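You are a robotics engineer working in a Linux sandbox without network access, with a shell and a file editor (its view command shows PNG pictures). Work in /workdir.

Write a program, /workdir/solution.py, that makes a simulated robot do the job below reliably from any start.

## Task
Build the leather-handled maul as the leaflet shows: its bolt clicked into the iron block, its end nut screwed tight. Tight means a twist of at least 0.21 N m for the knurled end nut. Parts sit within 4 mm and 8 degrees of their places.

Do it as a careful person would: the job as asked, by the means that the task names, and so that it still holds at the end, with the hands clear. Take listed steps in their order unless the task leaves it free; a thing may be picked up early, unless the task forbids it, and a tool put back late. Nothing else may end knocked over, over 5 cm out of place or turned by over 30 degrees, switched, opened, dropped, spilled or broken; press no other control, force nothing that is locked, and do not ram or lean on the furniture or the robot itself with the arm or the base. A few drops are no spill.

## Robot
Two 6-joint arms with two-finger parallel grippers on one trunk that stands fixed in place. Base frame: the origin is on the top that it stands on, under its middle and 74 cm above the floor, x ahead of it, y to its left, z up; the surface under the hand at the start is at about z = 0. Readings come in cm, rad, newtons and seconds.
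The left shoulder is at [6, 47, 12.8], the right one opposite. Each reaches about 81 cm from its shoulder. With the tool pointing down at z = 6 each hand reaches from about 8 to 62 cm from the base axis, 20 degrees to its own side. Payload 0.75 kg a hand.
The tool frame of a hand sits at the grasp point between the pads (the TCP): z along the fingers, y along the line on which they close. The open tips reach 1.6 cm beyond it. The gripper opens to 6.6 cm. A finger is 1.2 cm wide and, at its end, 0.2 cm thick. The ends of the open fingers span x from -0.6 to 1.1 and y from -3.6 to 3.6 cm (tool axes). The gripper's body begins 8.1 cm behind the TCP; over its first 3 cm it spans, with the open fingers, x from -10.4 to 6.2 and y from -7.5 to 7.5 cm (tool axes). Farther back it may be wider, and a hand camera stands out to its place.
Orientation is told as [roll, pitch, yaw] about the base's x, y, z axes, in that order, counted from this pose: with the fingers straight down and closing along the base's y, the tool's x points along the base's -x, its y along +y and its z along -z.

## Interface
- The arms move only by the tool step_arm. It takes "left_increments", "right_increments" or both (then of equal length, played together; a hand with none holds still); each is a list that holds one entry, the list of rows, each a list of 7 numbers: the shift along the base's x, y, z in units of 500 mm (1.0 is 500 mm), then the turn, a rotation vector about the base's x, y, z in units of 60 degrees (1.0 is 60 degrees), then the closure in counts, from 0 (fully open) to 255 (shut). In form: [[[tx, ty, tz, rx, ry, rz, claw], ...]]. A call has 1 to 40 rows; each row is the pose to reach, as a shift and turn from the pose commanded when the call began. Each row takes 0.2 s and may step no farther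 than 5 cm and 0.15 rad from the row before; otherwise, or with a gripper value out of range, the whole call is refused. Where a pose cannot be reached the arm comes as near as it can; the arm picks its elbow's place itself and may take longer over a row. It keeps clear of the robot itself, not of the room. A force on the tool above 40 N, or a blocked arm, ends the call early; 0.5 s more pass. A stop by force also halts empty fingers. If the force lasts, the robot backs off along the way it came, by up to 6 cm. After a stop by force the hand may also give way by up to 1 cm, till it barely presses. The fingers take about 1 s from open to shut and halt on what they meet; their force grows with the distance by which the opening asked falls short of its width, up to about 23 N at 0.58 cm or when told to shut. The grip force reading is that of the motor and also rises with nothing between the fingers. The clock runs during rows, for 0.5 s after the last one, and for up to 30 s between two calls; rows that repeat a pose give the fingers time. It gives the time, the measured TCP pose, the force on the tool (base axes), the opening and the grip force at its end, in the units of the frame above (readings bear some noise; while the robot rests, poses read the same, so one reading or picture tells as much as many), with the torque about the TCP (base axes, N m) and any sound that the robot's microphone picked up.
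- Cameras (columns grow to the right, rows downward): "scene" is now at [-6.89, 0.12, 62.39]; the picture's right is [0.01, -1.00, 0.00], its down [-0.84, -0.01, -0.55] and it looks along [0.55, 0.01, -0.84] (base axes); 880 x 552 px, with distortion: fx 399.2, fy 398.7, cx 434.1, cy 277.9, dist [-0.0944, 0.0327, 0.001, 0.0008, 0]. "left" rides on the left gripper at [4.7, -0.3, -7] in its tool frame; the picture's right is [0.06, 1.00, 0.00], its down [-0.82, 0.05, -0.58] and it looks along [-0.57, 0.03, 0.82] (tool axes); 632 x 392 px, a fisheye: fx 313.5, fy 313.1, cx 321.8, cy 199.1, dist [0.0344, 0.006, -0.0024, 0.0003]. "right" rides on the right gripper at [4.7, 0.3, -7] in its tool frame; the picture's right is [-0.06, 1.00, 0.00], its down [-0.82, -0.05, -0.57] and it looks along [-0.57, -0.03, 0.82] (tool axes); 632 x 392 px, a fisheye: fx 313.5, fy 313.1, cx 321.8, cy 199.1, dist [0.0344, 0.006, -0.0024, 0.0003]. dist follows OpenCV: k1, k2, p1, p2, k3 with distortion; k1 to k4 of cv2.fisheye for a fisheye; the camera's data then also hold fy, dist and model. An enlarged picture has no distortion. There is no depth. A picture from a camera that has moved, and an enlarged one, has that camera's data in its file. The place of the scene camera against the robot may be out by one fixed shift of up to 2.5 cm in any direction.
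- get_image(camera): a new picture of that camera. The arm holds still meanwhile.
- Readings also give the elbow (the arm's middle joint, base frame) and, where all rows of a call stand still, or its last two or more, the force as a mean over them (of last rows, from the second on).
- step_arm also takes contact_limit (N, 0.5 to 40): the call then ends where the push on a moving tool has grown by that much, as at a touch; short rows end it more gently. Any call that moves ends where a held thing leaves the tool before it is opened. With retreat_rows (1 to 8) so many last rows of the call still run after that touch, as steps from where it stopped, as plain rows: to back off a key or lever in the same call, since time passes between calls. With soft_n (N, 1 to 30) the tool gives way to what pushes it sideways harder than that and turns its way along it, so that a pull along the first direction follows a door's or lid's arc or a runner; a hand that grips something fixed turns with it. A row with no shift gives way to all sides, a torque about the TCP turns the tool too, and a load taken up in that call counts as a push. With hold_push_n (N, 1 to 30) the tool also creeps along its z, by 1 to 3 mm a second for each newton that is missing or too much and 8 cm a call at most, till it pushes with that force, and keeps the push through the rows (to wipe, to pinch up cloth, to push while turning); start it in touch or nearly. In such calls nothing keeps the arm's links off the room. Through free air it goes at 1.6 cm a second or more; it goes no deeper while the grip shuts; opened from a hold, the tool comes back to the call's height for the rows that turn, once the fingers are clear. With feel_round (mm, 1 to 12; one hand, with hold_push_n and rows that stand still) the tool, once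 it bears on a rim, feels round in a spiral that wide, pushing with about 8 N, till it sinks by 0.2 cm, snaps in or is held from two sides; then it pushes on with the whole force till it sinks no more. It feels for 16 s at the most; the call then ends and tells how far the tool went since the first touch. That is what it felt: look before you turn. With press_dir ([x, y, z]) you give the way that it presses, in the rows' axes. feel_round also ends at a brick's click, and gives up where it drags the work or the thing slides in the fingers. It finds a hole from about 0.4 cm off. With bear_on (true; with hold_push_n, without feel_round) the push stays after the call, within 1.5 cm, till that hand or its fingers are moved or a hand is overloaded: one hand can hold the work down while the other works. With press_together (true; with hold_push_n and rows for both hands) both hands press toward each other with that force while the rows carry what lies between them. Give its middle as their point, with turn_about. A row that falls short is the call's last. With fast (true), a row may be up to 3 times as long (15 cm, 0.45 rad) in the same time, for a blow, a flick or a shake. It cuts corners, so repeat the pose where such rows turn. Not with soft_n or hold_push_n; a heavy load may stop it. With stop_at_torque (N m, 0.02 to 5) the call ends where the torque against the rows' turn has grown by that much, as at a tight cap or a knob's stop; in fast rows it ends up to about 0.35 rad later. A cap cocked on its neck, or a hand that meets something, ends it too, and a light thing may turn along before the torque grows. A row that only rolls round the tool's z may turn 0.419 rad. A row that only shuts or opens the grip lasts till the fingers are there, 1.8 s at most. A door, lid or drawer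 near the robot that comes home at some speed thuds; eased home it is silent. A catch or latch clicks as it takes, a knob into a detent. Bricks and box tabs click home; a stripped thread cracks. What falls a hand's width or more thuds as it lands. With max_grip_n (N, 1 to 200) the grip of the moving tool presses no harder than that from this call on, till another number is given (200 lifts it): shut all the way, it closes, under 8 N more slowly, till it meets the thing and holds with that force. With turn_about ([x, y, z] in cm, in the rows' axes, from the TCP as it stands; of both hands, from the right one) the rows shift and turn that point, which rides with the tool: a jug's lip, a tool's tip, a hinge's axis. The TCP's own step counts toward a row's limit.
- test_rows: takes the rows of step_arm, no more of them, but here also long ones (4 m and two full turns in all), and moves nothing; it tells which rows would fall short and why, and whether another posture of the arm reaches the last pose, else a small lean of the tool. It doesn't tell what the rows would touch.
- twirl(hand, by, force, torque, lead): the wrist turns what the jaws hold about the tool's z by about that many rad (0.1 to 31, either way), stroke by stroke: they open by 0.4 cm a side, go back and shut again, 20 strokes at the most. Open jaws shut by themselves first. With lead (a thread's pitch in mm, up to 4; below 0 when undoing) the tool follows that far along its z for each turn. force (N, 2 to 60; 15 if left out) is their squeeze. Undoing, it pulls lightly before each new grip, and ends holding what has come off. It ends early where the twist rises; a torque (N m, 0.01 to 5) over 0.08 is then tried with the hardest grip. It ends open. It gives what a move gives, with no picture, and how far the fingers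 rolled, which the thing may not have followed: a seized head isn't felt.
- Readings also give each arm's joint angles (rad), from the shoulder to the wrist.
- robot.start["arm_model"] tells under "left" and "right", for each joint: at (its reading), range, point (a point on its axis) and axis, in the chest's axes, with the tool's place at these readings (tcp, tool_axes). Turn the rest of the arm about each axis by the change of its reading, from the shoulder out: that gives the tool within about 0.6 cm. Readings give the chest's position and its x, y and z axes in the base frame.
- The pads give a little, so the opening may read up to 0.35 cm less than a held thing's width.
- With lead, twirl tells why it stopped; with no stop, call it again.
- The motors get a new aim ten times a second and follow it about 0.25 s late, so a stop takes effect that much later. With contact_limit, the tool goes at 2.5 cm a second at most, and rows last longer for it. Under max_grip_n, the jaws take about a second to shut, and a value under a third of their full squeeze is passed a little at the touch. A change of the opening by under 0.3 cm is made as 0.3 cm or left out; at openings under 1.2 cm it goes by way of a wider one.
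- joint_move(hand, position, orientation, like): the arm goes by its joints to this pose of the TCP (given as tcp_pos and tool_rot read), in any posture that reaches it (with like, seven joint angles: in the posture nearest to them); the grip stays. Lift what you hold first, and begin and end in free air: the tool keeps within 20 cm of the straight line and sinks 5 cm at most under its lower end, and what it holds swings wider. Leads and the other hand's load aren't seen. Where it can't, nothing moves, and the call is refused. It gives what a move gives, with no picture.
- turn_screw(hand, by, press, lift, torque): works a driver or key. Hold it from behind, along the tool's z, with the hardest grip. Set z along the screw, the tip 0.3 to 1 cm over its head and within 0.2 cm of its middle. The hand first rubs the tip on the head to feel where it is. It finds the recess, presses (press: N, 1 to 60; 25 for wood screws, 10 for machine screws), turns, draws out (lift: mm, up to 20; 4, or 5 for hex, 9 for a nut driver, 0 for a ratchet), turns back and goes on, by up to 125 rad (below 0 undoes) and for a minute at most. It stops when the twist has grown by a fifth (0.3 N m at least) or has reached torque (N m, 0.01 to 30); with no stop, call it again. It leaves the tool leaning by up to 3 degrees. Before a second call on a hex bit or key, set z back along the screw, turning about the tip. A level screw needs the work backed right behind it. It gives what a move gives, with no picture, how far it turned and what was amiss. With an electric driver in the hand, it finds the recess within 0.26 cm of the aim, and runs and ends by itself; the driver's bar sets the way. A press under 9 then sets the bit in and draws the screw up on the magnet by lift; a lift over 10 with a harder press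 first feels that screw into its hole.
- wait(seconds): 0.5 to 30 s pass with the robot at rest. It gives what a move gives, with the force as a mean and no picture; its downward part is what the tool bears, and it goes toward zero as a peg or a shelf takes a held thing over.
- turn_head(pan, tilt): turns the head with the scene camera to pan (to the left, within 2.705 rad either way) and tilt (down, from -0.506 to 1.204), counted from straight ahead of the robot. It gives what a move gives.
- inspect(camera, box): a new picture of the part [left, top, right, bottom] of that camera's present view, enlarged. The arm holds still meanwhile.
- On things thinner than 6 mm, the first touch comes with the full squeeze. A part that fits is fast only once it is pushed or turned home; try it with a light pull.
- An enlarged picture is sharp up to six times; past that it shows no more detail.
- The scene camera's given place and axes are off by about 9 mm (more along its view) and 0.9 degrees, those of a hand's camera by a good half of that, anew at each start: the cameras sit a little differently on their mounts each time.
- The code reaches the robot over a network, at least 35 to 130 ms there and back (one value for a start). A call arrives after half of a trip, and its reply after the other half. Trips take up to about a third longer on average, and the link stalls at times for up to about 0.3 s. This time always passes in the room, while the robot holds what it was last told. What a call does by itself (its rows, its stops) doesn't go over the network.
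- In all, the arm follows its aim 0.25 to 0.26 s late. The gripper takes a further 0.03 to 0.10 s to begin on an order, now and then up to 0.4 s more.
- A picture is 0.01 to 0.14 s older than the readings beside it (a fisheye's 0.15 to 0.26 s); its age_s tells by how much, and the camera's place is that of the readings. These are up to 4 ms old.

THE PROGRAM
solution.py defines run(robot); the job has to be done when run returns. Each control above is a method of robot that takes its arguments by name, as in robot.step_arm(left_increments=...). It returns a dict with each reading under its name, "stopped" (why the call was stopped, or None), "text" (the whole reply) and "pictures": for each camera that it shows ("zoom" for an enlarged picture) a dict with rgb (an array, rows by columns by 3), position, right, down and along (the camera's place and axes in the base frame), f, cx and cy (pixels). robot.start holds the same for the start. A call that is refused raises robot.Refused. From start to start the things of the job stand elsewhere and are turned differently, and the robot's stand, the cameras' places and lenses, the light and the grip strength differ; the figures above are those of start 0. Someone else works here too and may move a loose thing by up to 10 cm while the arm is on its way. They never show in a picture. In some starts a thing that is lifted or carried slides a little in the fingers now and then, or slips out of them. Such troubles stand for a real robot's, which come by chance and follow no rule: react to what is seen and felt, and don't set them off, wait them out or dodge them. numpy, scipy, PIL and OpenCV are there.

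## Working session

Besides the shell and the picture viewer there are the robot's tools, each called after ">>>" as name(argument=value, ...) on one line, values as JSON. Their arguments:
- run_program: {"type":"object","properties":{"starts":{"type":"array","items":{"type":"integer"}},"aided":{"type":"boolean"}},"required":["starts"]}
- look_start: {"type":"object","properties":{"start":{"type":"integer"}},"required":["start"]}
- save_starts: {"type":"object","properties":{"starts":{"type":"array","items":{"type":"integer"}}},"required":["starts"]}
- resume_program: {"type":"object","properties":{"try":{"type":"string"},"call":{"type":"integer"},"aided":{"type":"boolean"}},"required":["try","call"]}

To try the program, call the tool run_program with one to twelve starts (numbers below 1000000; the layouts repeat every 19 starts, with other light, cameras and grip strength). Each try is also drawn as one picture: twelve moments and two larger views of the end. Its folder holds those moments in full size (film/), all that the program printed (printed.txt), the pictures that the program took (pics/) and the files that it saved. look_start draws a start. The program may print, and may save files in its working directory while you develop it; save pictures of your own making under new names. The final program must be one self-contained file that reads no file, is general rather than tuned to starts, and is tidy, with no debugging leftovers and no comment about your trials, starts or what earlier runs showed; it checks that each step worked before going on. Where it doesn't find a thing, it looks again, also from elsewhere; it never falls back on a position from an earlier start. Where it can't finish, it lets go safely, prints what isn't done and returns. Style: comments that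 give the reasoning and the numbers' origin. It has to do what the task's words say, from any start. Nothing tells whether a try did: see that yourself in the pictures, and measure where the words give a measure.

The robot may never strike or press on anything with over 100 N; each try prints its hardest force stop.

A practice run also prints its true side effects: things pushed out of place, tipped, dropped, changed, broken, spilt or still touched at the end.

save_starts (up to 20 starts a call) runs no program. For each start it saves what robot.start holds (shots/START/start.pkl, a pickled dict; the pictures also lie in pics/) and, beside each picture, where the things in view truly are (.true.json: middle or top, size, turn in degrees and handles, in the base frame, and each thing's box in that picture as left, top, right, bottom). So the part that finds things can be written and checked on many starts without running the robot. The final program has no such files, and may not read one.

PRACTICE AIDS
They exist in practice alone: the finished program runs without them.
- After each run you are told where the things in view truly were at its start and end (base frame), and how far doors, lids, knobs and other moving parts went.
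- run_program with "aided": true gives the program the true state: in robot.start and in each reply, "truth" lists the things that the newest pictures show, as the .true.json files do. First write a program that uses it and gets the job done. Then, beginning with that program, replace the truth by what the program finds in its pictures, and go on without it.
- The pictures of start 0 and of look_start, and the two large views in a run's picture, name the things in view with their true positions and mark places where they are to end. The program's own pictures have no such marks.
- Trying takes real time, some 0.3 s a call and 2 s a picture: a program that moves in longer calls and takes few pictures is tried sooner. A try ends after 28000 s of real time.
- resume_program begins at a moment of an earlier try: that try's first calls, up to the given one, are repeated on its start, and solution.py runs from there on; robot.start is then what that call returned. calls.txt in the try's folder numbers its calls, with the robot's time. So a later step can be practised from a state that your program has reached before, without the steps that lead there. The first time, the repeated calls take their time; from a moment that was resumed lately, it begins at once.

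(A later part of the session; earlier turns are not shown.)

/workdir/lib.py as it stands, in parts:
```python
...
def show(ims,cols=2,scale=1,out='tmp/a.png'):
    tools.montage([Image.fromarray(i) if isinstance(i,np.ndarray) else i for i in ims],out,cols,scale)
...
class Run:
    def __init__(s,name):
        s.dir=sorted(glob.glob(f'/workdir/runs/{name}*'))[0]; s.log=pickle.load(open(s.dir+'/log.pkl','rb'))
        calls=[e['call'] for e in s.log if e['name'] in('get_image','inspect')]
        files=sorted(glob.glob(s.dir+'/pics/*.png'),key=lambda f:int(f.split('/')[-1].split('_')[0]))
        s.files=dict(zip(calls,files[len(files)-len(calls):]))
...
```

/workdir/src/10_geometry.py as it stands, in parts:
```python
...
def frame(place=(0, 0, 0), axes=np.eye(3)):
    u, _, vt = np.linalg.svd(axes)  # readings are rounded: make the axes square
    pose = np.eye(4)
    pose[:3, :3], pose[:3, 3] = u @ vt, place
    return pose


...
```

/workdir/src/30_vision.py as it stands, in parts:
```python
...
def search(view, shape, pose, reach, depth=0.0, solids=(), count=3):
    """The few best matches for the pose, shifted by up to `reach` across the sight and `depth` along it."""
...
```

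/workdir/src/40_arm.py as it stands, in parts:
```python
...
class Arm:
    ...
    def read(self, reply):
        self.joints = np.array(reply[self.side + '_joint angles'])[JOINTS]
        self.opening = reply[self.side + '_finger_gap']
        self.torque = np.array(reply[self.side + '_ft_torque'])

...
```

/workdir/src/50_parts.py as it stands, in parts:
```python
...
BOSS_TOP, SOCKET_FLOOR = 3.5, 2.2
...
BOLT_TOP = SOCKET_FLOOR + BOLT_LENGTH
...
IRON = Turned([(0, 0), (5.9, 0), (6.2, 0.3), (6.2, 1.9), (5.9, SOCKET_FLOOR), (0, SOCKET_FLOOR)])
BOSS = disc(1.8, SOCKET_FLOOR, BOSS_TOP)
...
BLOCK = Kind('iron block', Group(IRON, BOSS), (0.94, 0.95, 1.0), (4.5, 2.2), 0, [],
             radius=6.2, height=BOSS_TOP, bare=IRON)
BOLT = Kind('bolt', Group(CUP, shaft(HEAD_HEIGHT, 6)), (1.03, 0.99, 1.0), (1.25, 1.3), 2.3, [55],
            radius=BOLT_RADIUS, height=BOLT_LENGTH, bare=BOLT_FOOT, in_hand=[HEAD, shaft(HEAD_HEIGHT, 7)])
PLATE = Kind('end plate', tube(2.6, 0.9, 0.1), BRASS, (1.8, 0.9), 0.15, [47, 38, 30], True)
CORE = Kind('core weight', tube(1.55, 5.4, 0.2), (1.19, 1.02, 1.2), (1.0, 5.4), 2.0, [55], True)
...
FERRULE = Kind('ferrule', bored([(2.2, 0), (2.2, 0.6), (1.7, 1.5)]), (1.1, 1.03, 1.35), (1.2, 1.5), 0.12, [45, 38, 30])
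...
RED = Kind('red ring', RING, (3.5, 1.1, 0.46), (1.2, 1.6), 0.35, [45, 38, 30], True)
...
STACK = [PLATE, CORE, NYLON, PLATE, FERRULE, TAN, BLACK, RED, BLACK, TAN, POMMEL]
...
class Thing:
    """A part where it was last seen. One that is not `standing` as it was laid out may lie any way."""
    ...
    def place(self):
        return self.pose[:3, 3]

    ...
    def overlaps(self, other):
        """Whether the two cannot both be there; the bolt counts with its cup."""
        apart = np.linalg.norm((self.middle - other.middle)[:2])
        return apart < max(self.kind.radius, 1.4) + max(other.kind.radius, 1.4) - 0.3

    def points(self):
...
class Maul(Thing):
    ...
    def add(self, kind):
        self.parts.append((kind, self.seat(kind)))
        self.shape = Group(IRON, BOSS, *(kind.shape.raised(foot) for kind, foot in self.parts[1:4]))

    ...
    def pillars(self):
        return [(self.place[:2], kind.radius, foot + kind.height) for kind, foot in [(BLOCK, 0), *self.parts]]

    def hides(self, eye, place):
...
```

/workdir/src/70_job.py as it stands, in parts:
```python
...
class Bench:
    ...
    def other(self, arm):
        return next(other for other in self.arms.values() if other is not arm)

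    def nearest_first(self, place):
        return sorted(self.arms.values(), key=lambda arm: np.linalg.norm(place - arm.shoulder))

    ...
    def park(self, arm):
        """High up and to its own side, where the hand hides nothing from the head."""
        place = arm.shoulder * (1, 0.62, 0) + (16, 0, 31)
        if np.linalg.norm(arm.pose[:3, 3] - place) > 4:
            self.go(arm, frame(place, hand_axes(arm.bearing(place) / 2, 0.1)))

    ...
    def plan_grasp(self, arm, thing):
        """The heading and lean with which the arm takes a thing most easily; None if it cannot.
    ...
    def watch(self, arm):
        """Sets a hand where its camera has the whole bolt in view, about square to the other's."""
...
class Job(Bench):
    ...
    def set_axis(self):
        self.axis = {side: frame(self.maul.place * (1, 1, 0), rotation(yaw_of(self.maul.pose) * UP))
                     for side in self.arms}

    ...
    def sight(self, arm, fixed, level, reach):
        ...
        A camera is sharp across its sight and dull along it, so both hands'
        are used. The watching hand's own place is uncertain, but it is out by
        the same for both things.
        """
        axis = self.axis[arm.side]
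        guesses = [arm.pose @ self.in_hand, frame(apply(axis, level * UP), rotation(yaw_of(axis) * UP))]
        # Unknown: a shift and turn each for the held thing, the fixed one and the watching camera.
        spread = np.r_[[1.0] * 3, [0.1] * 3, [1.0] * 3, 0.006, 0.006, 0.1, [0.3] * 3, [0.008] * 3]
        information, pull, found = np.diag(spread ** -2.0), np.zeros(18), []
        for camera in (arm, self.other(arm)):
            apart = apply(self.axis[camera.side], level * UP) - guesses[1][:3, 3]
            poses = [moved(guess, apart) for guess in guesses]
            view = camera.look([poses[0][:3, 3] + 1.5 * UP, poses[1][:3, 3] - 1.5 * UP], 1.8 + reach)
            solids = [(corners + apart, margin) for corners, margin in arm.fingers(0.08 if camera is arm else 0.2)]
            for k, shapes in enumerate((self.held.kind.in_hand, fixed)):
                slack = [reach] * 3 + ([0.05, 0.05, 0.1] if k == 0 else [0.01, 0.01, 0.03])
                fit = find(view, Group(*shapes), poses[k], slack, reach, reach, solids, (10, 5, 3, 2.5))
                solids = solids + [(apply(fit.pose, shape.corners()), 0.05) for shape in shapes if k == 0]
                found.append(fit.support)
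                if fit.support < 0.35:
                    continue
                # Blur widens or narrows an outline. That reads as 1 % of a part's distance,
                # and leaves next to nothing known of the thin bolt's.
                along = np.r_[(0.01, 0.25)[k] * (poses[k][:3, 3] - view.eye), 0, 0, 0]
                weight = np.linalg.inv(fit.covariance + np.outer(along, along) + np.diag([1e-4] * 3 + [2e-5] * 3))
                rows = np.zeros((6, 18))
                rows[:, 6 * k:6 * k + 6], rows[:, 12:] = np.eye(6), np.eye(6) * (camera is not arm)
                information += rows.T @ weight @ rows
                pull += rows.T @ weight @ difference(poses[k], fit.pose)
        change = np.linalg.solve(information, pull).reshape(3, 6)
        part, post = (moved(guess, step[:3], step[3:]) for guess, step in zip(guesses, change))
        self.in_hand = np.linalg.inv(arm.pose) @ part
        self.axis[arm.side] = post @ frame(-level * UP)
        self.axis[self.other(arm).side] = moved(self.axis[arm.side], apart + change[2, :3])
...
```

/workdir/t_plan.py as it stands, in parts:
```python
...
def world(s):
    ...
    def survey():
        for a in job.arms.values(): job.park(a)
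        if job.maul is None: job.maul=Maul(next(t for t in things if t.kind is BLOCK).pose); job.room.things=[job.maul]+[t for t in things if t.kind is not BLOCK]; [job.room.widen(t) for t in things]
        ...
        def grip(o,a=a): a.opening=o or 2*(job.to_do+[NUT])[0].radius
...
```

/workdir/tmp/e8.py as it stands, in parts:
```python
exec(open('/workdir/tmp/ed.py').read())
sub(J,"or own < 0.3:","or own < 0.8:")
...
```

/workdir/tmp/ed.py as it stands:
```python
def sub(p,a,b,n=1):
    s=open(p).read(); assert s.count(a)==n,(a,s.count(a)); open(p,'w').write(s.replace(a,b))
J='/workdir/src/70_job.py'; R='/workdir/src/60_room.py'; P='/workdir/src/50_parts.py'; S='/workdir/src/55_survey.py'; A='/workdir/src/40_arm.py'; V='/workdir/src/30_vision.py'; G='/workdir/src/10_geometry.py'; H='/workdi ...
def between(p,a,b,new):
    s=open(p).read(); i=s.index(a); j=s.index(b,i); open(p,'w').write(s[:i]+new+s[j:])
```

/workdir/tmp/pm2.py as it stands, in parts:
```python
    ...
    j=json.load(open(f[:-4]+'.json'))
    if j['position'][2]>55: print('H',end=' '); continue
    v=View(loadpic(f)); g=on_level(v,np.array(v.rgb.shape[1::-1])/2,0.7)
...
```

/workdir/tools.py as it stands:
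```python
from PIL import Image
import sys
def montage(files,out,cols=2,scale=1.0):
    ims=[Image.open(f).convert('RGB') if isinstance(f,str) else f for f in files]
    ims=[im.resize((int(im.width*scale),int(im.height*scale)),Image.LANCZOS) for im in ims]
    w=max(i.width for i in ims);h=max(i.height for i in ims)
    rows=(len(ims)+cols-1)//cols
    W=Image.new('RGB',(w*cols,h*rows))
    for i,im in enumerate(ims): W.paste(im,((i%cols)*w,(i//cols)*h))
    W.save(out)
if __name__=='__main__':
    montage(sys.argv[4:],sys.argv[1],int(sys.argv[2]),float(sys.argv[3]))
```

View /workdir/tmp/a.png

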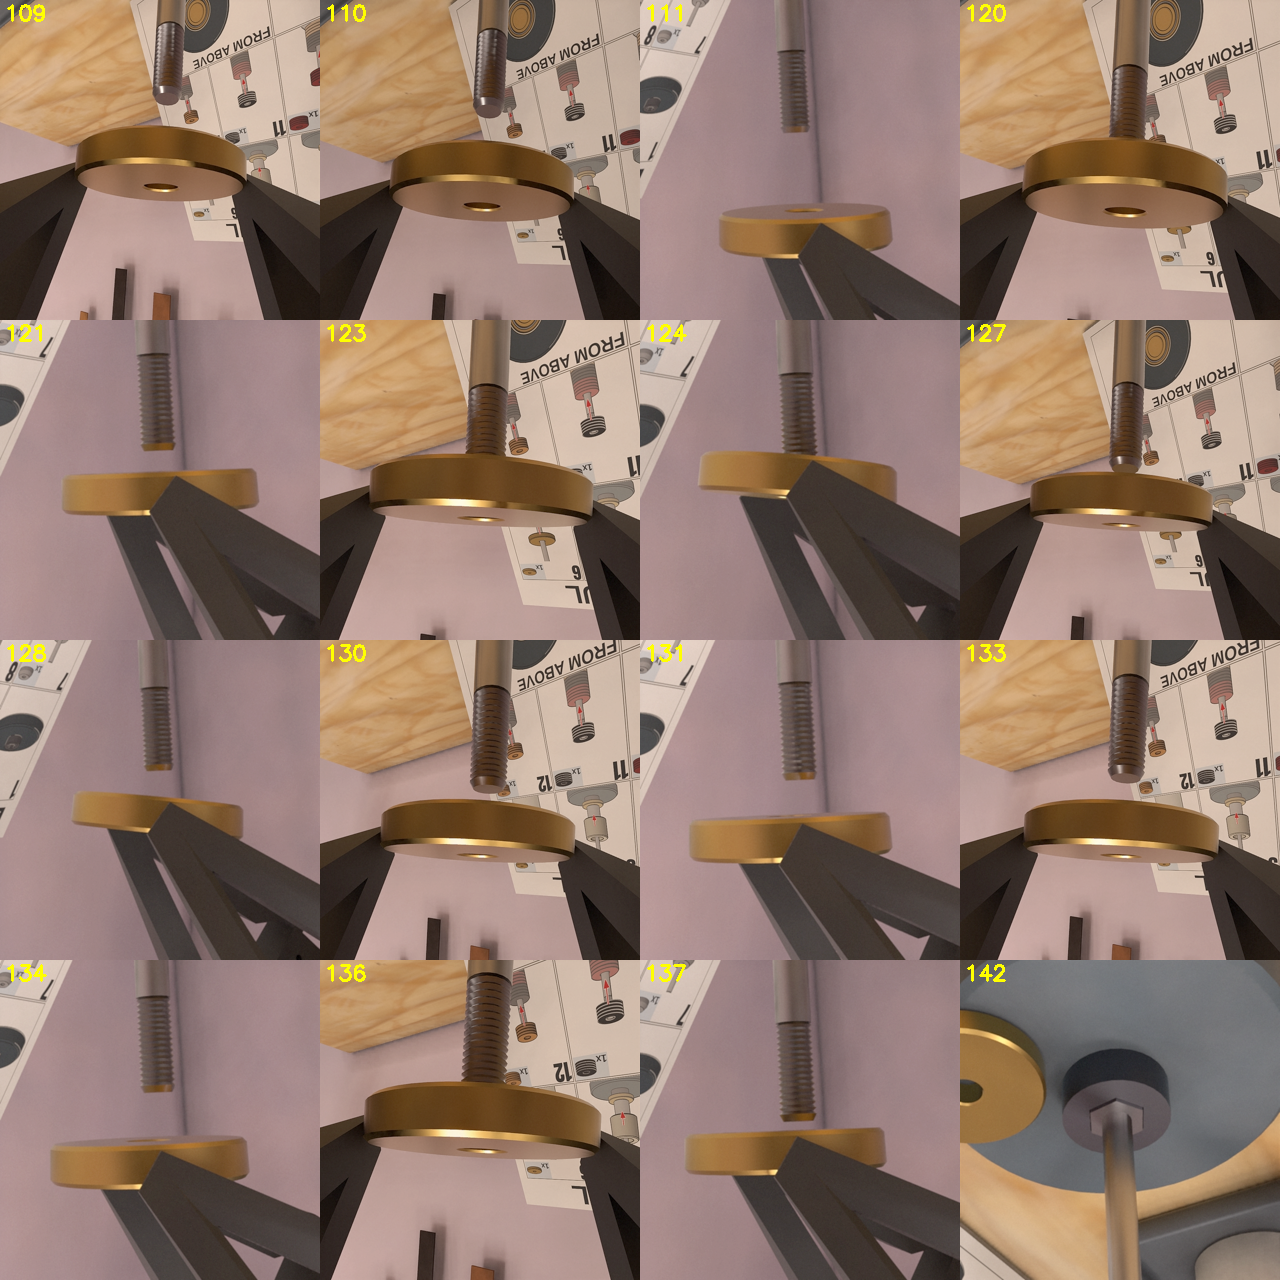

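```bash
cd /workdir && python3 - <<'EOF'
import sys; sys.path.insert(0,'/workdir')
from lib import *
import os
P='runs/041_start112/pics/'
fs=sorted(glob.glob(P+'*.png'),key=lambda f:int(os.path.basename(f).split('_')[0]))
calls=[int(l.split()[0]) for l in open('runs/041_start112/calls.txt') if 'inspect' in l or 'get_image' in l]
F=dict(zip(calls,fs[len(fs)-len(calls):]))
ims=[]
for c in (151+1-0,154,161,163,251,253,272,274,276,278,282,322):
    c=c if c in F else c-1
    j=json.load(open(F[c][:-4]+'.json'))
    im=Image.open(F[c]).convert('RGB').resize((320,320)); a=(255*(np.array(im)/255.)**.75).astype(np.uint8)
    cv2.putText(a,str(c),(4,20),0,.7,(255,255,0),2); ims.append(a); print(c,F[c][-12:],np.round(j['position'],1))
show(ims,4,1)
EOF
python3 - <<'EOF'
import glob,re,numpy as np
first=[];steps=[];tot=[]
for f in sorted(glob.glob('/workdir/runs/02[5-9]*/notes.txt')+glob.glob('/workdir/runs/03*/notes.txt')):
    seq=[]
    for l in open(f):
        m=re.search(r'sight .* post \[([^\]]*)\]',l)
        if m:
            z=float(m.group(1).split()[2])
            if z>20: seq.append(z)
        elif ' took ' in l or 'END' in l:
            if seq: first.append(seq[0]); tot.append((max(seq)-min(seq),f.split('/')[3],l[:8],seq)); steps+=list(np.diff(seq))
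            seq=[]
first=np.array(first);steps=np.array(steps)
print(len(first),np.percentile(first,[0,1,10,50,90,99,100]));print(len(steps),np.percentile(steps,[0,.5,1,10,50,90,99,99.5,100]))
for t in sorted(tot,reverse=True)[:8]: print(t)
EOF
```

```text
152 182_zoom.png [13.5 -7.  22.8]
154 185_zoom.png [ 24.4 -11.1  22.2]
161 194_zoom.png [19.5 46.9 20.8]
163 196_zoom.png [-2.1 32.5 18.8]
251 291_zoom.png [13.3 -7.  22. ]
253 293_zoom.png [ 24.3 -11.1  21.2]
272 314_zoom.png [30.2 38.5 22. ]
274 317_zoom.png [15.  20.4 17.5]
276 319_zoom.png [22.8 29.1 21.2]
278 321_zoom.png [17.9 34.4 15.2]
282 326_zoom.png [24.2 19.4 14.5]
322 369_zoom.png [24.9 15.  15.6]
248 [22.38   22.4847 22.6    22.68   22.79   23.0824 23.3   ]
959 [-0.31   -0.2121 -0.18   -0.08    0.03    0.21    0.38    0.41    0.46  ]
(0.6900000000000013, '029_start60', '[372] to', [22.58, 22.76, 22.87, 22.9, 22.89, 22.83, 23.27])
(0.6799999999999997, '029_start63', '[376] to', [22.62, 22.84, 22.89, 22.89, 23.3])
(0.6499999999999986, '029_start54', '[408] to', [22.48, 22.76, 22.67, 22.9, 23.13])
(0.5799999999999983, '029_start54', '[381] to', [22.62, 22.75, 23.2])
(0.5799999999999983, '026_start56', '[292] to', [22.62, 22.8, 22.82, 23.2])
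(0.5600000000000023, '026_start53', '[240] to', [22.65, 22.7, 22.84, 22.85, 23.21])
(0.5599999999999987, '026_start52', '[108] to', [22.68, 22.98, 23.24, 22.97, 22.91])
(0.5500000000000007, '026_start61', '[302] to', [22.74, 23.0, 22.98, 23.29])
```

View /workdir/tmp/a.png

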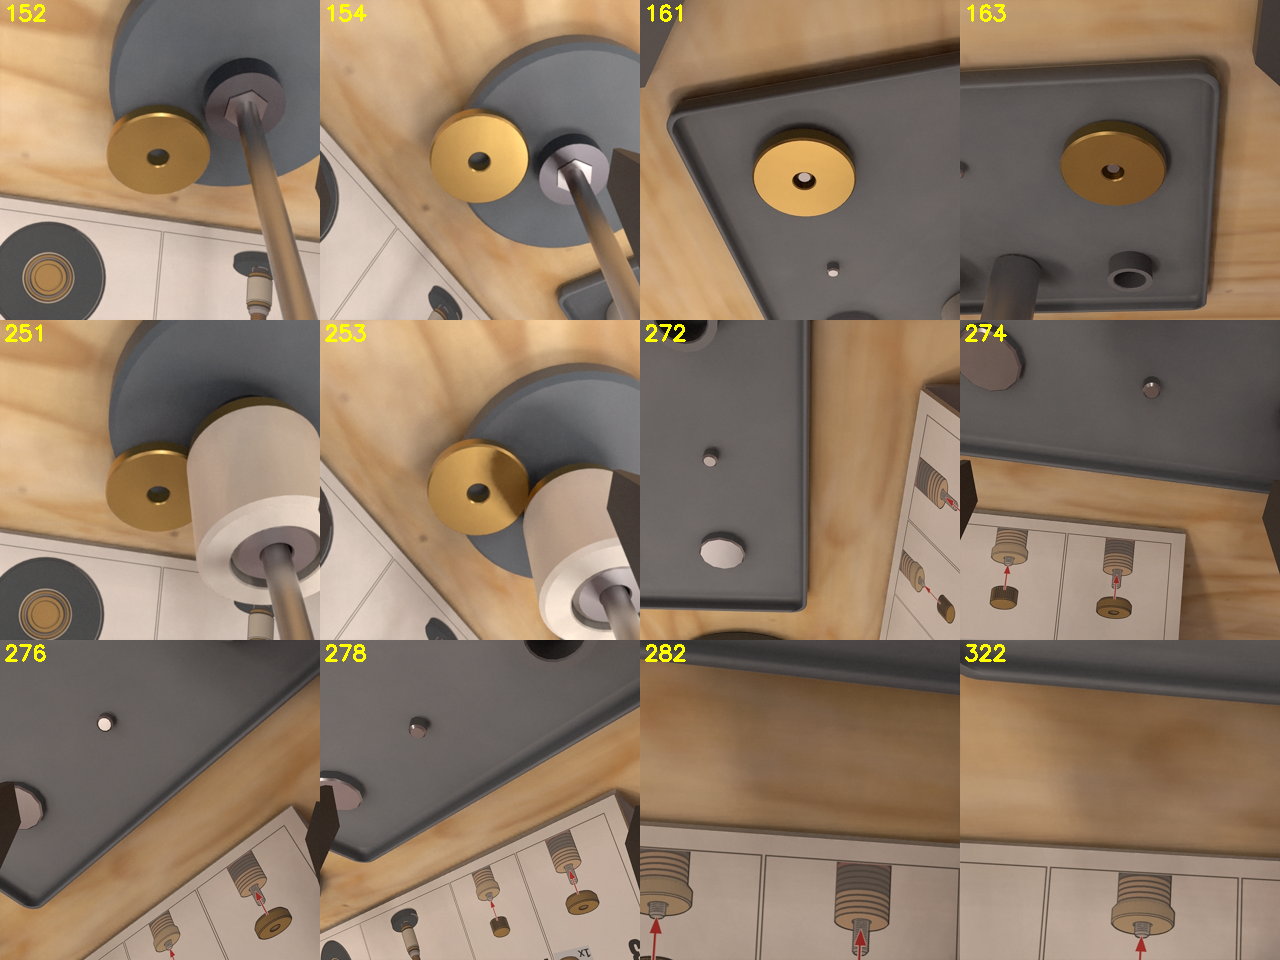

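```bash
cd /workdir; cat > tmp/drift.py <<'EOF'
import glob,re,sys,numpy as np,collections
D=collections.defaultdict(list); out=[]
for f in sorted(sum([glob.glob('/workdir/runs/%s*/notes.txt'%p) for p in sys.argv[1:]],[])):
    seq=[];kind=None;blocked=0
    for l in open(f):
        m=re.search(r'sight \[([^\]]*)\] rel \[([^\]]*)\].* post \[([^\]]*)\]',l)
        if m:
            z=float(m.group(3).split()[2]); rel=[float(x) for x in m.group(2).split()]
            if z>20: seq.append((z,rel[2],np.hypot(*rel[:2])))
        elif 'BLOCKED' in l and seq: blocked+=1; out.append((f.split('/')[3],kind,'blocked rel z',seq[-1][1],'drift',round(seq[-1][0]-seq[0][0],2),'xy',round(seq[-1][2],2)))
        elif ' took ' in l or 'END' in l:
            if len(seq)>1: D[kind].append((seq[0][0],seq[-2][0]-seq[0][0],seq[-1][0]-seq[0][0],seq[-1][1],seq[-1][1]+seq[-1][0]-seq[0][0],seq[-1][2],blocked))
            if len(seq)>1 and abs(seq[0][0]-22.7)>.25: out.append((f.split('/')[3],kind,[round(s[0],2) for s in seq],seq[0][1]))
            seq=[];blocked=0
            if ' took ' in l: kind=l.split('took ')[1].split(' [')[0]
np.set_printoptions(precision=2,suppress=True,linewidth=200)
print('first z | drift before last | drift last | final rel z | same vs first z | xy   (min, median, max)')
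for k,v in D.items():
    v=np.array(v); print('%-12s'%k,len(v),' '.join(str(np.percentile(v[:,i],[0,50,100])) for i in range(6)),int(v[:,6].sum()))
for o in out[:40]: print(o)
EOF
python3 tmp/drift.py 025 026 027 028 029 03
```

```text
first z | drift before last | drift last | final rel z | same vs first z | xy   (min, median, max)
end plate    45 [22.38 22.68 22.83] [-0.06  0.12  0.37] [-0.16  0.14  0.29] [-1.38 -1.02 -0.78] [-1.52 -0.89 -0.49] [0.01 0.05 0.11] 4
core weight  25 [22.58 22.68 22.81] [-0.04  0.14  0.29] [0.03 0.22 0.46] [-1.49 -1.04 -0.66] [-1.13 -0.85 -0.54] [0.02 0.06 0.1 ] 14
nylon head   26 [22.56 22.66 22.81] [-0.22  0.13  0.31] [-0.22  0.2   0.5 ] [-1.46 -1.12  0.01] [-1.22 -0.9  -0.21] [0.01 0.1  0.22] 84
ferrule      19 [22.49 22.66 22.75] [0.   0.12 0.3 ] [0.07 0.28 0.52] [-1.35 -1.09 -0.8 ] [-1.08 -0.77 -0.59] [0.03 0.06 0.13] 1
tan ring     38 [22.44 22.69 22.95] [-0.23  0.03  0.3 ] [-0.3   0.09  0.56] [-1.38 -1.02 -0.71] [-1.41 -0.87 -0.36] [0.01 0.07 0.16] 7
black ring   38 [22.48 22.68 23.28] [-0.17  0.12  0.42] [-0.41  0.28  0.69] [-1.56 -1.08 -0.52] [-1.21 -0.82 -0.11] [0.01 0.05 0.15] 5
red ring     19 [22.57 22.69 23.3 ] [-0.15  0.12  0.35] [-0.21  0.28  0.68] [-1.28 -1.05 -0.82] [-1.03 -0.7  -0.43] [0.01 0.06 0.17] 2
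pommel       19 [22.53 22.69 22.83] [-0.18  0.    0.1 ] [-0.09  0.01  0.14] [-1.42 -0.96 -0.74] [-1.34 -0.95 -0.75] [0.01 0.04 0.13] 1
end nut      19 [22.54 22.68 22.85] [-0.12  0.    0.12] [-0.18 -0.03  0.08] [-0.15 -0.13 -0.12] [-0.31 -0.16 -0.06] [0.02 0.07 0.17] 2
('026_start50', 'nylon head', 'blocked rel z', 0.16, 'drift', -0.1, 'xy', np.float64(0.73))
('026_start50', 'nylon head', 'blocked rel z', 0.03, 'drift', 0.01, 'xy', np.float64(0.28))
('026_start50', 'nylon head', 'blocked rel z', 0.03, 'drift', 0.04, 'xy', np.float64(0.23))
('026_start50', 'nylon head', 'blocked rel z', 0.03, 'drift', -0.01, 'xy', np.float64(0.22))
('026_start50', 'nylon head', 'blocked rel z', 0.02, 'drift', -0.04, 'xy', np.float64(0.19))
('026_start50', 'nylon head', 'blocked rel z', 0.03, 'drift', 0.04, 'xy', np.float64(0.19))
('026_start50', 'nylon head', 'blocked rel z', 0.13, 'drift', -0.12, 'xy', np.float64(0.69))
('026_start50', 'nylon head', 'blocked rel z', 0.03, 'drift', -0.02, 'xy', np.float64(0.2))
('026_start50', 'nylon head', 'blocked rel z', 0.02, 'drift', -0.1, 'xy', np.float64(0.21))
('026_start50', 'nylon head', 'blocked rel z', 0.03, 'drift', -0.01, 'xy', np.float64(0.18))
('026_start50', 'nylon head', 'blocked rel z', 0.14, 'drift', -0.22, 'xy', np.float64(0.73))
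('026_start50', 'nylon head', 'blocked rel z', 0.03, 'drift', 0.04, 'xy', np.float64(0.21))
('026_start50', 'nylon head', 'blocked rel z', 0.14, 'drift', -0.14, 'xy', np.float64(0.76))
('026_start51', 'end plate', [22.38, 22.82, 22.75, 22.62], 2.67)
('026_start52', 'black ring', 'blocked rel z', -0.38, 'drift', 0.12, 'xy', np.float64(0.06))
('026_start53', 'tan ring', 'blocked rel z', -0.36, 'drift', 0.2, 'xy', np.float64(0.08))
('026_start53', 'tan ring', 'blocked rel z', -0.19, 'drift', -0.08, 'xy', np.float64(0.12))
('026_start55', 'end plate', 'blocked rel z', -0.42, 'drift', 0.25, 'xy', np.float64(0.12))
('026_start55', 'black ring', 'blocked rel z', -0.38, 'drift', 0.34, 'xy', np.float64(0.15))
('026_start55', 'black ring', 'blocked rel z', -0.36, 'drift', 0.2, 'xy', np.float64(0.1))
('026_start56', 'black ring', 'blocked rel z', -0.4, 'drift', 0.29, 'xy', np.float64(0.05))
('026_start57', 'core weight', 'blocked rel z', -0.28, 'drift', 0.21, 'xy', np.float64(0.07))
('026_start58', 'black ring', [23.12, 23.05, 23.0, 23.22, 23.1], 3.06)
('026_start58', 'red ring', [23.3, 23.24, 23.15, 23.09], 2.97)
('026_start58', 'black ring', [23.28, 23.23, 23.18, 22.87], 2.45)
('026_start60', 'nylon head', 'blocked rel z', -0.04, 'drift', -0.04, 'xy', np.float64(0.21))
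('026_start60', 'nylon head', 'blocked rel z', -0.04, 'drift', -0.1, 'xy', np.float64(0.28))
('026_start60', 'nylon head', 'blocked rel z', -0.04, 'drift', -0.05, 'xy', np.float64(0.27))
('026_start60', 'nylon head', 'blocked rel z', -0.03, 'drift', -0.07, 'xy', np.float64(0.23))
('026_start60', 'nylon head', 'blocked rel z', -0.05, 'drift', -0.09, 'xy', np.float64(0.25))
('026_start60', 'nylon head', 'blocked rel z', -0.03, 'drift', -0.02, 'xy', np.float64(0.33))
('026_start60', 'nylon head', 'blocked rel z', -0.03, 'drift', -0.04, 'xy', np.float64(0.31))
('026_start60', 'nylon head', 'blocked rel z', -0.03, 'drift', -0.04, 'xy', np.float64(0.22))
('026_start60', 'nylon head', 'blocked rel z', -0.03, 'drift', -0.07, 'xy', np.float64(0.29))
('026_start60', 'nylon head', 'blocked rel z', -0.03, 'drift', -0.1, 'xy', np.float64(0.37))
('026_start60', 'nylon head', 'blocked rel z', -0.02, 'drift', -0.11, 'xy', np.float64(0.35))
('026_start60', 'nylon head', 'blocked rel z', -0.02, 'drift', -0.12, 'xy', np.float64(0.33))
('026_start60', 'nylon head', 'blocked rel z', -0.05, 'drift', 0.04, 'xy', np.float64(0.2))
('026_start60', 'nylon head', 'blocked rel z', -0.03, 'drift', -0.05, 'xy', np.float64(0.24))
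('026_start60', 'nylon head', 'blocked rel z', -0.04, 'drift', -0.04, 'xy', np.float64(0.26))
```

```bash
cd /workdir && cat xe.py; cat xa.py; cat t_plan.py | head -70; sed -n 1,81p src/90_dev.py | cut -c1-170 | head -60
```

```text
def experiment(robot):
    job = restore(robot, *CK) if 'CK' in globals() else Job(robot)
    rng = np.random.default_rng(int(abs(robot.start['left_tcp_pos'][0]) * 1000) + SEED)
    take = Bench.take; done = set()
    def dropping(self, arm, thing, plan):
        take(self, arm, thing, plan)
        kind = thing.kind; key = len(self.to_do)
        note('LIFTED', truth(robot, kind.name.split()[-1]) if kind is BOLT else '')
        if kind is BOLT and key in done: robot.get_image(camera='scene'); note('LIFTED', truth(robot, 'bolt'))
        if key in done: return
        done.add(key)
        if rng.random() > CHANCE.get(kind.name, CHANCE['*']): return
        if rng.random() < FORCED or kind is BOLT:
            for _ in range(200):
                place = thing.place + rng.normal(0, 2, 3); place[2] = rng.uniform(8, 12)
                pose = frame(place, hand_axes(arm.bearing(place) + rng.uniform(-1, 1), rng.uniform(0.3, 1.2)) @ rotation(rng.uniform(-3, 3) * UP))
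                lean = lean_of(pose @ self.in_hand)
                if not (0.2 < lean < 0.5 if kind is BOLT else lean > (1.9 if kind in (FERRULE, POMMEL) else 1.2)): continue
                if self.room.allows(arm, pose, 1.5): self.go(arm, pose); break
        self.let_go(arm); robot.wait(seconds=2)
        self.lost[kind] = apply(arm.pose, FINGER_END)
        raise Trouble('DROPPED %s' % kind.name)
    Bench.take = dropping
    if not job.axis:
        job.persist(job.wake, job.get_clear); job.persist(job.prepare, job.recover)
    while len(job.to_do) > UNTIL and job.persist(job.fit_next, job.recover): pass
    if len(job.to_do) > UNTIL: print('FAILED', len(job.to_do)); job.persist(job.get_clear, job.get_clear)
    job.persist(job.put_away, job.get_clear)
SEED = 0
CHANCE = {'*': 0.4, 'bolt': 0}
FORCED = 0.4
UNTIL = 0
def experiment(robot):
    job = restore(robot, *CK) if 'CK' in globals() else Job(robot)
    job.build()
    print('left', len(job.to_do), 'twist %.2f' % job.twist)
from lib import *
import lib
names = {'iron': BLOCK, 'nylon': NYLON, 'plate': PLATE, 'ferrule': FERRULE, 'core': CORE, 'tan ': TAN, 'black': BLACK, 'red ': RED, 'pommel': POMMEL, 'bolt': BOLT, 'nut': NUT}
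OUT=[]
def _note(*a):
    if a[0] in('TROUBLE','steep'): OUT.append(' '.join(map(str,a)))
    if a[0]=='took': OUT.append('%s:%d'%(a[1][:3],round(a[2][1])) if round(a[2][1])<45 else a[1][:3])
    if a[0]=='plan' and a[3]>2.5: OUT.append('(%s c%.1f h%d)'%(a[1][0],a[3],a[4]))
    if a[0]=='lowered' and a[1]>.3: OUT.append('drop%.1f'%a[1])
lib.note=_note; lib.truth=lambda *a: []
def world(s):
    r=Fake(); r.start=pickle.load(open(f'shots/{s}/start.pkl','rb')); job=Job(r); r.last=r.start
    T=json.load(open(f'shots/{s}/pics/000_scene.true.json'))['things']
    things=[Thing(k,frame([*t['centre'][:2],t['foot_top_z'][0]],rotation(np.radians(t['yaw'])*UP))) for t in T for n,k in names.items() if n in t['name']]
    def survey():
        for a in job.arms.values(): job.park(a)
        if job.maul is None: job.maul=Maul(next(t for t in things if t.kind is BLOCK).pose); job.room.things=[job.maul]+[t for t in things if t.kind is not BLOCK]; [job.room.widen(t) for t in things]
    job.survey=survey; job.rows=0
    for a in job.arms.values():
        def follow(path,*x,a=a,opening=None,push=(0,0,0),**k):
            a.joints=path[-1]
            if opening: a.opening=opening
            if push[2]<-15: a.clicked=True
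            job.rows+=1
            return {'stopped':None}
        def grip(o,a=a): a.opening=o or 2*(job.to_do+[NUT])[0].radius
        a.follow=follow; a.grip=grip; a.anchored=a.mounted=True; a.find_mount=lambda p:None
    def see(arm,th,reach,landmark=False):
        v=View(r.start['pictures']['left']); return v
    job.see=see; job.find_in_hand=lambda *a:None; job.seated=lambda *a:True
    job.sight=lambda arm,held,fixed,level,reach: np.linalg.inv(job.axis[arm.side]@frame(level*UP))@arm.pose@job.in_hand
    job.find_nut=lambda arm,reach: setattr(job,'gap',max(0,job.gap-.2)); job.felt_twist=lambda arm:.3 if job.gap<.01 and job.gap0 else 0; job.gap0=True
    return job
if __name__=='__main__':
  for s in map(int,sys.argv[1:]):
    job=world(s); t=time.time(); OUT.clear()
    try: job.build()
    except Trouble as e: OUT.append('FAILED')
    print(s,' '.join(OUT),'%.0fs'%(time.time()-t),flush=True)
import pickle, os, time, base64, zlib
np.set_printoptions(precision=2, suppress=True, linewidth=200)
LOG = []; CALLS = [0]; T0 = time.time()
def note(*a):
    a = [np.round(x, 2) if isinstance(x, (float, np.ndarray)) else x for x in a]
    with open('notes.txt', 'a') as f: print('[%d]' % CALLS[0], *a, file=f)
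class Recorder:
    def __init__(s, robot): s.r = robot; s.start = robot.start; s.Refused = robot.Refused; s.last = robot.start; s.truth = robot.start.get('truth')
    def __getattr__(s, name):
        def call(**kw):
            r = getattr(s.r, name)(**kw); CALLS[0] += 1
            if r.get('truth'): s.truth = r['truth']
            for p in r.get('pictures', {}).values(): p['call'] = CALLS[0]
            if 'left_tcp_pos' in r: s.last = r
            if r.get('stopped'): note('STOPPED', r['stopped'])
            for k in r:
                if 'sound' in k or 'heard' in k: note('SOUND', k, r[k])
            LOG.append(dict(call=CALLS[0], name=name, kw=kw, r={k: v for k, v in r.items() if k != 'pictures'}))
            return r
        return call
_view_init = View.__init__
def _vi(s, picture, pose=None):
    _view_init(s, picture, pose); s.call = picture.get('call', 0)
View.__init__ = _vi
_find = find
def find(view, shape, pose, *a, **k):
    t = time.process_time(); f = _find(view, shape, pose, *a, **k)
    LOG.append(dict(call=view.call, name='find', cam=view.pose.copy(), args=pickle_shapes((shape, pose, a, k)), pose=f.pose.copy(), support=f.support, cov=f.covariance))
    d = difference(pose, f.pose)
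    note('  find', view.call, 'sup', f.support, 'd', d[:3], np.degrees(d[3:]).round(1), 't', time.process_time() - t)
    return f
def pickle_shapes(o):
    if isinstance(o, (list, tuple)): return type(o)(pickle_shapes(x) for x in o)
    if isinstance(o, dict): return {k: pickle_shapes(x) for k, x in o.items()}
    if type(o).__name__ in ('Turned', 'Lines', 'Group', 'Prism'): return {'__cls__': type(o).__name__, **pickle_shapes(o.__dict__)}
    return o
class _P(pickle.Pickler):
    def persistent_id(s, o):
        if isinstance(o, Recorder): return 'robot'
        if isinstance(o, Kind): return 'kind:' + o.name
        if isinstance(o, type) and o.__name__ in globals() and globals()[o.__name__] is o and o.__module__ == Job.__module__: return 'cls:' + o.__name__
    def reducer_override(s, o):
        if type(o).__module__ == Job.__module__ and not isinstance(o, type) and hasattr(o, '__dict__'):
            d = dict(o.__dict__)
            if isinstance(o, View): d['smoothed'] = {}; d['rgb'] = np.zeros(d['rgb'].shape, np.uint8)
            import copyreg
            return copyreg._reconstructor, (type(o), object, None), d
        return NotImplemented
def checkpoint(job, name):
    import io
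    b = io.BytesIO(); _P(b, 4).dump(job)
    with open('ck_%s_%d.txt' % (name, CALLS[0]), 'w') as f: f.write(base64.b64encode(zlib.compress(b.getvalue())).decode())
    note('CHECKPOINT', name, 'robot t', job.robot.last['time'], 'real', time.time() - T0)
def restore(robot, text, calls):
    import io
    class U(pickle.Unpickler):
        def persistent_load(s, i):
            if i == 'robot': return robot
            if i[:4] == 'cls:': return globals()[i[4:]]
            return next(v for v in globals().values() if isinstance(v, Kind) and v.name == i[5:])
```

```bash
cd /workdir && cat > tmp/e9.py <<'EOF'
exec(open('/workdir/tmp/ed.py').read())
sub(J,'''        information, pull, found = np.diag(spread ** -2.0), np.zeros(18), []
''','''        information, pull, found = np.diag(spread ** -2.0), np.zeros(18), []
        # The bare bolt shows its height to 2.5 mm at best: one turn of its thread looks like the next,
        # and its tip like the part's edge. The calibration, which has its foot at 0, is good to 1.2 mm.
        bare = level == BOLT_TOP and self.maul.top < level - 3
        information[8, 8] += bare / 0.12 ** 2
        pull[8] -= bare / 0.12 ** 2 * axis[2, 3]
''')
sub(J,'''                weight = np.linalg.inv(fit.covariance + np.outer(along, along) + np.diag([1e-4] * 3 + [2e-5] * 3))
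''','''                noise = np.diag([1e-4, 1e-4, 0.25 ** 2 if bare and k == 1 else 1e-4] + [2e-5] * 3)
                weight = np.linalg.inv(fit.covariance + np.outer(along, along) + noise)
''')
sub(P,'''        """Whether the two cannot both be there; the bolt counts with its cup."""
        apart = np.linalg.norm((self.middle - other.middle)[:2])
        return apart < max(self.kind.radius, 1.4) + max(other.kind.radius, 1.4) - 0.3
''','''        """Whether the two cannot both be there. The bolt counts with its cup; a fallen part may lie on the block."""
        radii = [BOSS.radius if one.kind is BLOCK and not two.standing else max(one.kind.radius, 1.4)
                 for one, two in ((self, other), (other, self))]
        return np.linalg.norm((self.middle - other.middle)[:2]) < sum(radii) - 0.3
''')
sub(P,'''        return [(self.place[:2], kind.radius, foot + kind.height) for kind, foot in [(BLOCK, 0), *self.parts]]
''','''        """The iron counts 5 mm lower than it is, so that fingertips may come down to a part that lies on it."""
        stack = [(kind.radius, foot + kind.height) for kind, foot in self.parts]
        return [(self.place[:2], *size) for size in [(IRON.radius, IRON.height - 0.5), (BOSS.radius, BOSS_TOP), *stack]]
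''')
EOF
python3 tmp/e9.py && python3 - <<'EOF'
s=open('/workdir/t_plan.py').read()
s=s.replace("def grip(o,a=a):","def grip(o,a=a,**k):").replace("job.find_in_hand=lambda *a:None","job.find_in_hand=lambda *a:True; job.block_by_head=lambda spot: job.maul.place.copy()").replace("lambda arm,held,fixed,level,reach","lambda arm,fixed,level,reach")
open('/workdir/t_plan.py','w').write(s)
EOF
cat > tmp/onblock.py <<'EOF'
import sys; sys.path.insert(0,'/workdir')
from t_plan import *
N=[]; lib.note=lambda *a: N.append(a)
s=int(sys.argv[1]); job=world(s); job.survey(); job.set_axis()
order=[BOLT,*STACK]
for n,kind in ((1,PLATE),(2,CORE),(5,FERRULE),(8,RED)):
    while len(job.maul.parts)<n:
        k=order[len(job.maul.parts)]; job.maul.add(k); job.room.things.remove(next(t for t in job.room.things if t.kind is k))
    r=[]
    for b in np.radians(np.arange(0,360,45)):
        d=max(4.9,0) ; th=Thing(kind,frame(job.maul.place*(1,1,0)+(d*np.cos(b),d*np.sin(b),2.2)),False)
        job.room.things.append(th); res='--'
        for arm in job.nearest_first(th.place):
            for a in job.arms.values(): job.park(a)
            job.watcher=None; job.watch(job.other(arm))
            if job.plan_grasp(arm,th): res='%s%.0f/t%.0f'%(arm.side[0],N[-1][3],N[-1][5]); break
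        job.room.things.remove(th); r.append(res)
    print(s,kind.name,r,flush=True)
EOF
nproc; for s in 17 0 9; do timeout 560 python3 tmp/onblock.py $s > tmp/ob$s.txt 2>&1 & done; wait; cat tmp/ob17.txt tmp/ob0.txt tmp/ob9.txt
```

```text
2
17 end plate ['--', 'l6/t38', 'l6/t38', 'l3/t47', 'l3/t47', 'r3/t47', 'r4/t47', 'r6/t55']
17 core weight ['l27/t150', 'l21/t-6', 'l4/t55', 'l1/t55', 'l2/t55', 'r1/t55', 'r1/t55', 'r4/t55']
17 ferrule ['--', 'l22/t-12', 'l4/t45', 'l3/t45', 'l3/t45', 'r3/t45', 'r4/t45', 'r22/t-12']
0 end plate ['--', 'l6/t38', 'l4/t47', 'l3/t47', 'r3/t47', 'r3/t47', 'r4/t47', 'r5/t55']
0 core weight ['r27/t135', 'l4/t55', 'l3/t55', 'l1/t55', 'r1/t55', 'r2/t55', 'r1/t55', 'r4/t55']
9 end plate ['--', 'l6/t38', 'l6/t38', 'l3/t47', 'l3/t47', 'l3/t47', 'l5/t55', 'r6/t55']
9 core weight ['l27/t150', 'l4/t55', 'l3/t55', 'l1/t55', 'l1/t55', 'l1/t55', 'l26/t135', 'r4/t55']
```

```bash
cd /workdir && ls && ls src && cat tmp/e9.py && diff -r src src_bak7 | head -150
```

```text
an1.py
an2.py
an3.py
an4.py
an5.py
an6.py
an7.py
an8.py
build.py
dev.py
exp.py
lib.py
nn.sh
ov.py
pics
runs
shapes.py
shots
solution.py
src
src_bak4
src_bak5
src_bak6
src_bak7
src_bak7a
src_ctx2
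start0
t1.py
t_bolt.py
t_bolt2.py
t_fall.py
t_fall2.py
t_hov.py
t_mount.py
t_nut.py
t_plan.py
t_plan2.py
t_plan3.py
t_sv.py
t_sv2.py
t_sv3.py
tmp
tools.py
vis.py
x1.py
x10.py
x2.py
x3.py
x4.py
x5.py
x6.py
x7.py
x8.py
x9.py
xa.py
xd.py
xe.py
xf.py
xg.py
xh.py
00_head.py
10_geometry.py
20_shapes.py
30_vision.py
40_arm.py
50_parts.py
55_survey.py
60_room.py
70_job.py
80_run.py
90_dev.py
exec(open('/workdir/tmp/ed.py').read())
sub(J,'''        information, pull, found = np.diag(spread ** -2.0), np.zeros(18), []
''','''        information, pull, found = np.diag(spread ** -2.0), np.zeros(18), []
        # The bare bolt shows its height to 2.5 mm at best: one turn of its thread looks like the next,
        # and its tip like the part's edge. The calibration, which has its foot at 0, is good to 1.2 mm.
        bare = level == BOLT_TOP and self.maul.top < level - 3
        information[8, 8] += bare / 0.12 ** 2
        pull[8] -= bare / 0.12 ** 2 * axis[2, 3]
''')
sub(J,'''                weight = np.linalg.inv(fit.covariance + np.outer(along, along) + np.diag([1e-4] * 3 + [2e-5] * 3))
''','''                noise = np.diag([1e-4, 1e-4, 0.25 ** 2 if bare and k == 1 else 1e-4] + [2e-5] * 3)
                weight = np.linalg.inv(fit.covariance + np.outer(along, along) + noise)
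''')
sub(P,'''        """Whether the two cannot both be there; the bolt counts with its cup."""
        apart = np.linalg.norm((self.middle - other.middle)[:2])
        return apart < max(self.kind.radius, 1.4) + max(other.kind.radius, 1.4) - 0.3
''','''        """Whether the two cannot both be there. The bolt counts with its cup; a fallen part may lie on the block."""
        radii = [BOSS.radius if one.kind is BLOCK and not two.standing else max(one.kind.radius, 1.4)
                 for one, two in ((self, other), (other, self))]
        return np.linalg.norm((self.middle - other.middle)[:2]) < sum(radii) - 0.3
''')
sub(P,'''        return [(self.place[:2], kind.radius, foot + kind.height) for kind, foot in [(BLOCK, 0), *self.parts]]
''','''        """The iron counts 5 mm lower than it is, so that fingertips may come down to a part that lies on it."""
        stack = [(kind.radius, foot + kind.height) for kind, foot in self.parts]
        return [(self.place[:2], *size) for size in [(IRON.radius, IRON.height - 0.5), (BOSS.radius, BOSS_TOP), *stack]]
''')
diff -r src/50_parts.py src_bak7/50_parts.py
113,116c113,115
<         """Whether the two cannot both be there. The bolt counts with its cup; a fallen part may lie on the block."""
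<         radii = [BOSS.radius if one.kind is BLOCK and not two.standing else max(one.kind.radius, 1.4)
<                  for one, two in ((self, other), (other, self))]
<         return np.linalg.norm((self.middle - other.middle)[:2]) < sum(radii) - 0.3
---
>         """Whether the two cannot both be there; the bolt counts with its cup."""
>         apart = np.linalg.norm((self.middle - other.middle)[:2])
>         return apart < max(self.kind.radius, 1.4) + max(other.kind.radius, 1.4) - 0.3
172,174c171
<         """The iron counts 5 mm lower than it is, so that fingertips may come down to a part that lies on it."""
<         stack = [(kind.radius, foot + kind.height) for kind, foot in self.parts]
<         return [(self.place[:2], *size) for size in [(IRON.radius, IRON.height - 0.5), (BOSS.radius, BOSS_TOP), *stack]]
---
>         return [(self.place[:2], kind.radius, foot + kind.height) for kind, foot in [(BLOCK, 0), *self.parts]]
diff -r src/70_job.py src_bak7/70_job.py
561,565d560
<         # The bare bolt shows its height to 2.5 mm at best: one turn of its thread looks like the next,
<         # and its tip like the part's edge. The calibration, which has its foot at 0, is good to 1.2 mm.
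<         bare = level == BOLT_TOP and self.maul.top < level - 3
<         information[8, 8] += bare / 0.12 ** 2
<         pull[8] -= bare / 0.12 ** 2 * axis[2, 3]
581,582c576
<                 noise = np.diag([1e-4, 1e-4, 0.25 ** 2 if bare and k == 1 else 1e-4] + [2e-5] * 3)
<                 weight = np.linalg.inv(fit.covariance + np.outer(along, along) + noise)
---
>                 weight = np.linalg.inv(fit.covariance + np.outer(along, along) + np.diag([1e-4] * 3 + [2e-5] * 3))
```

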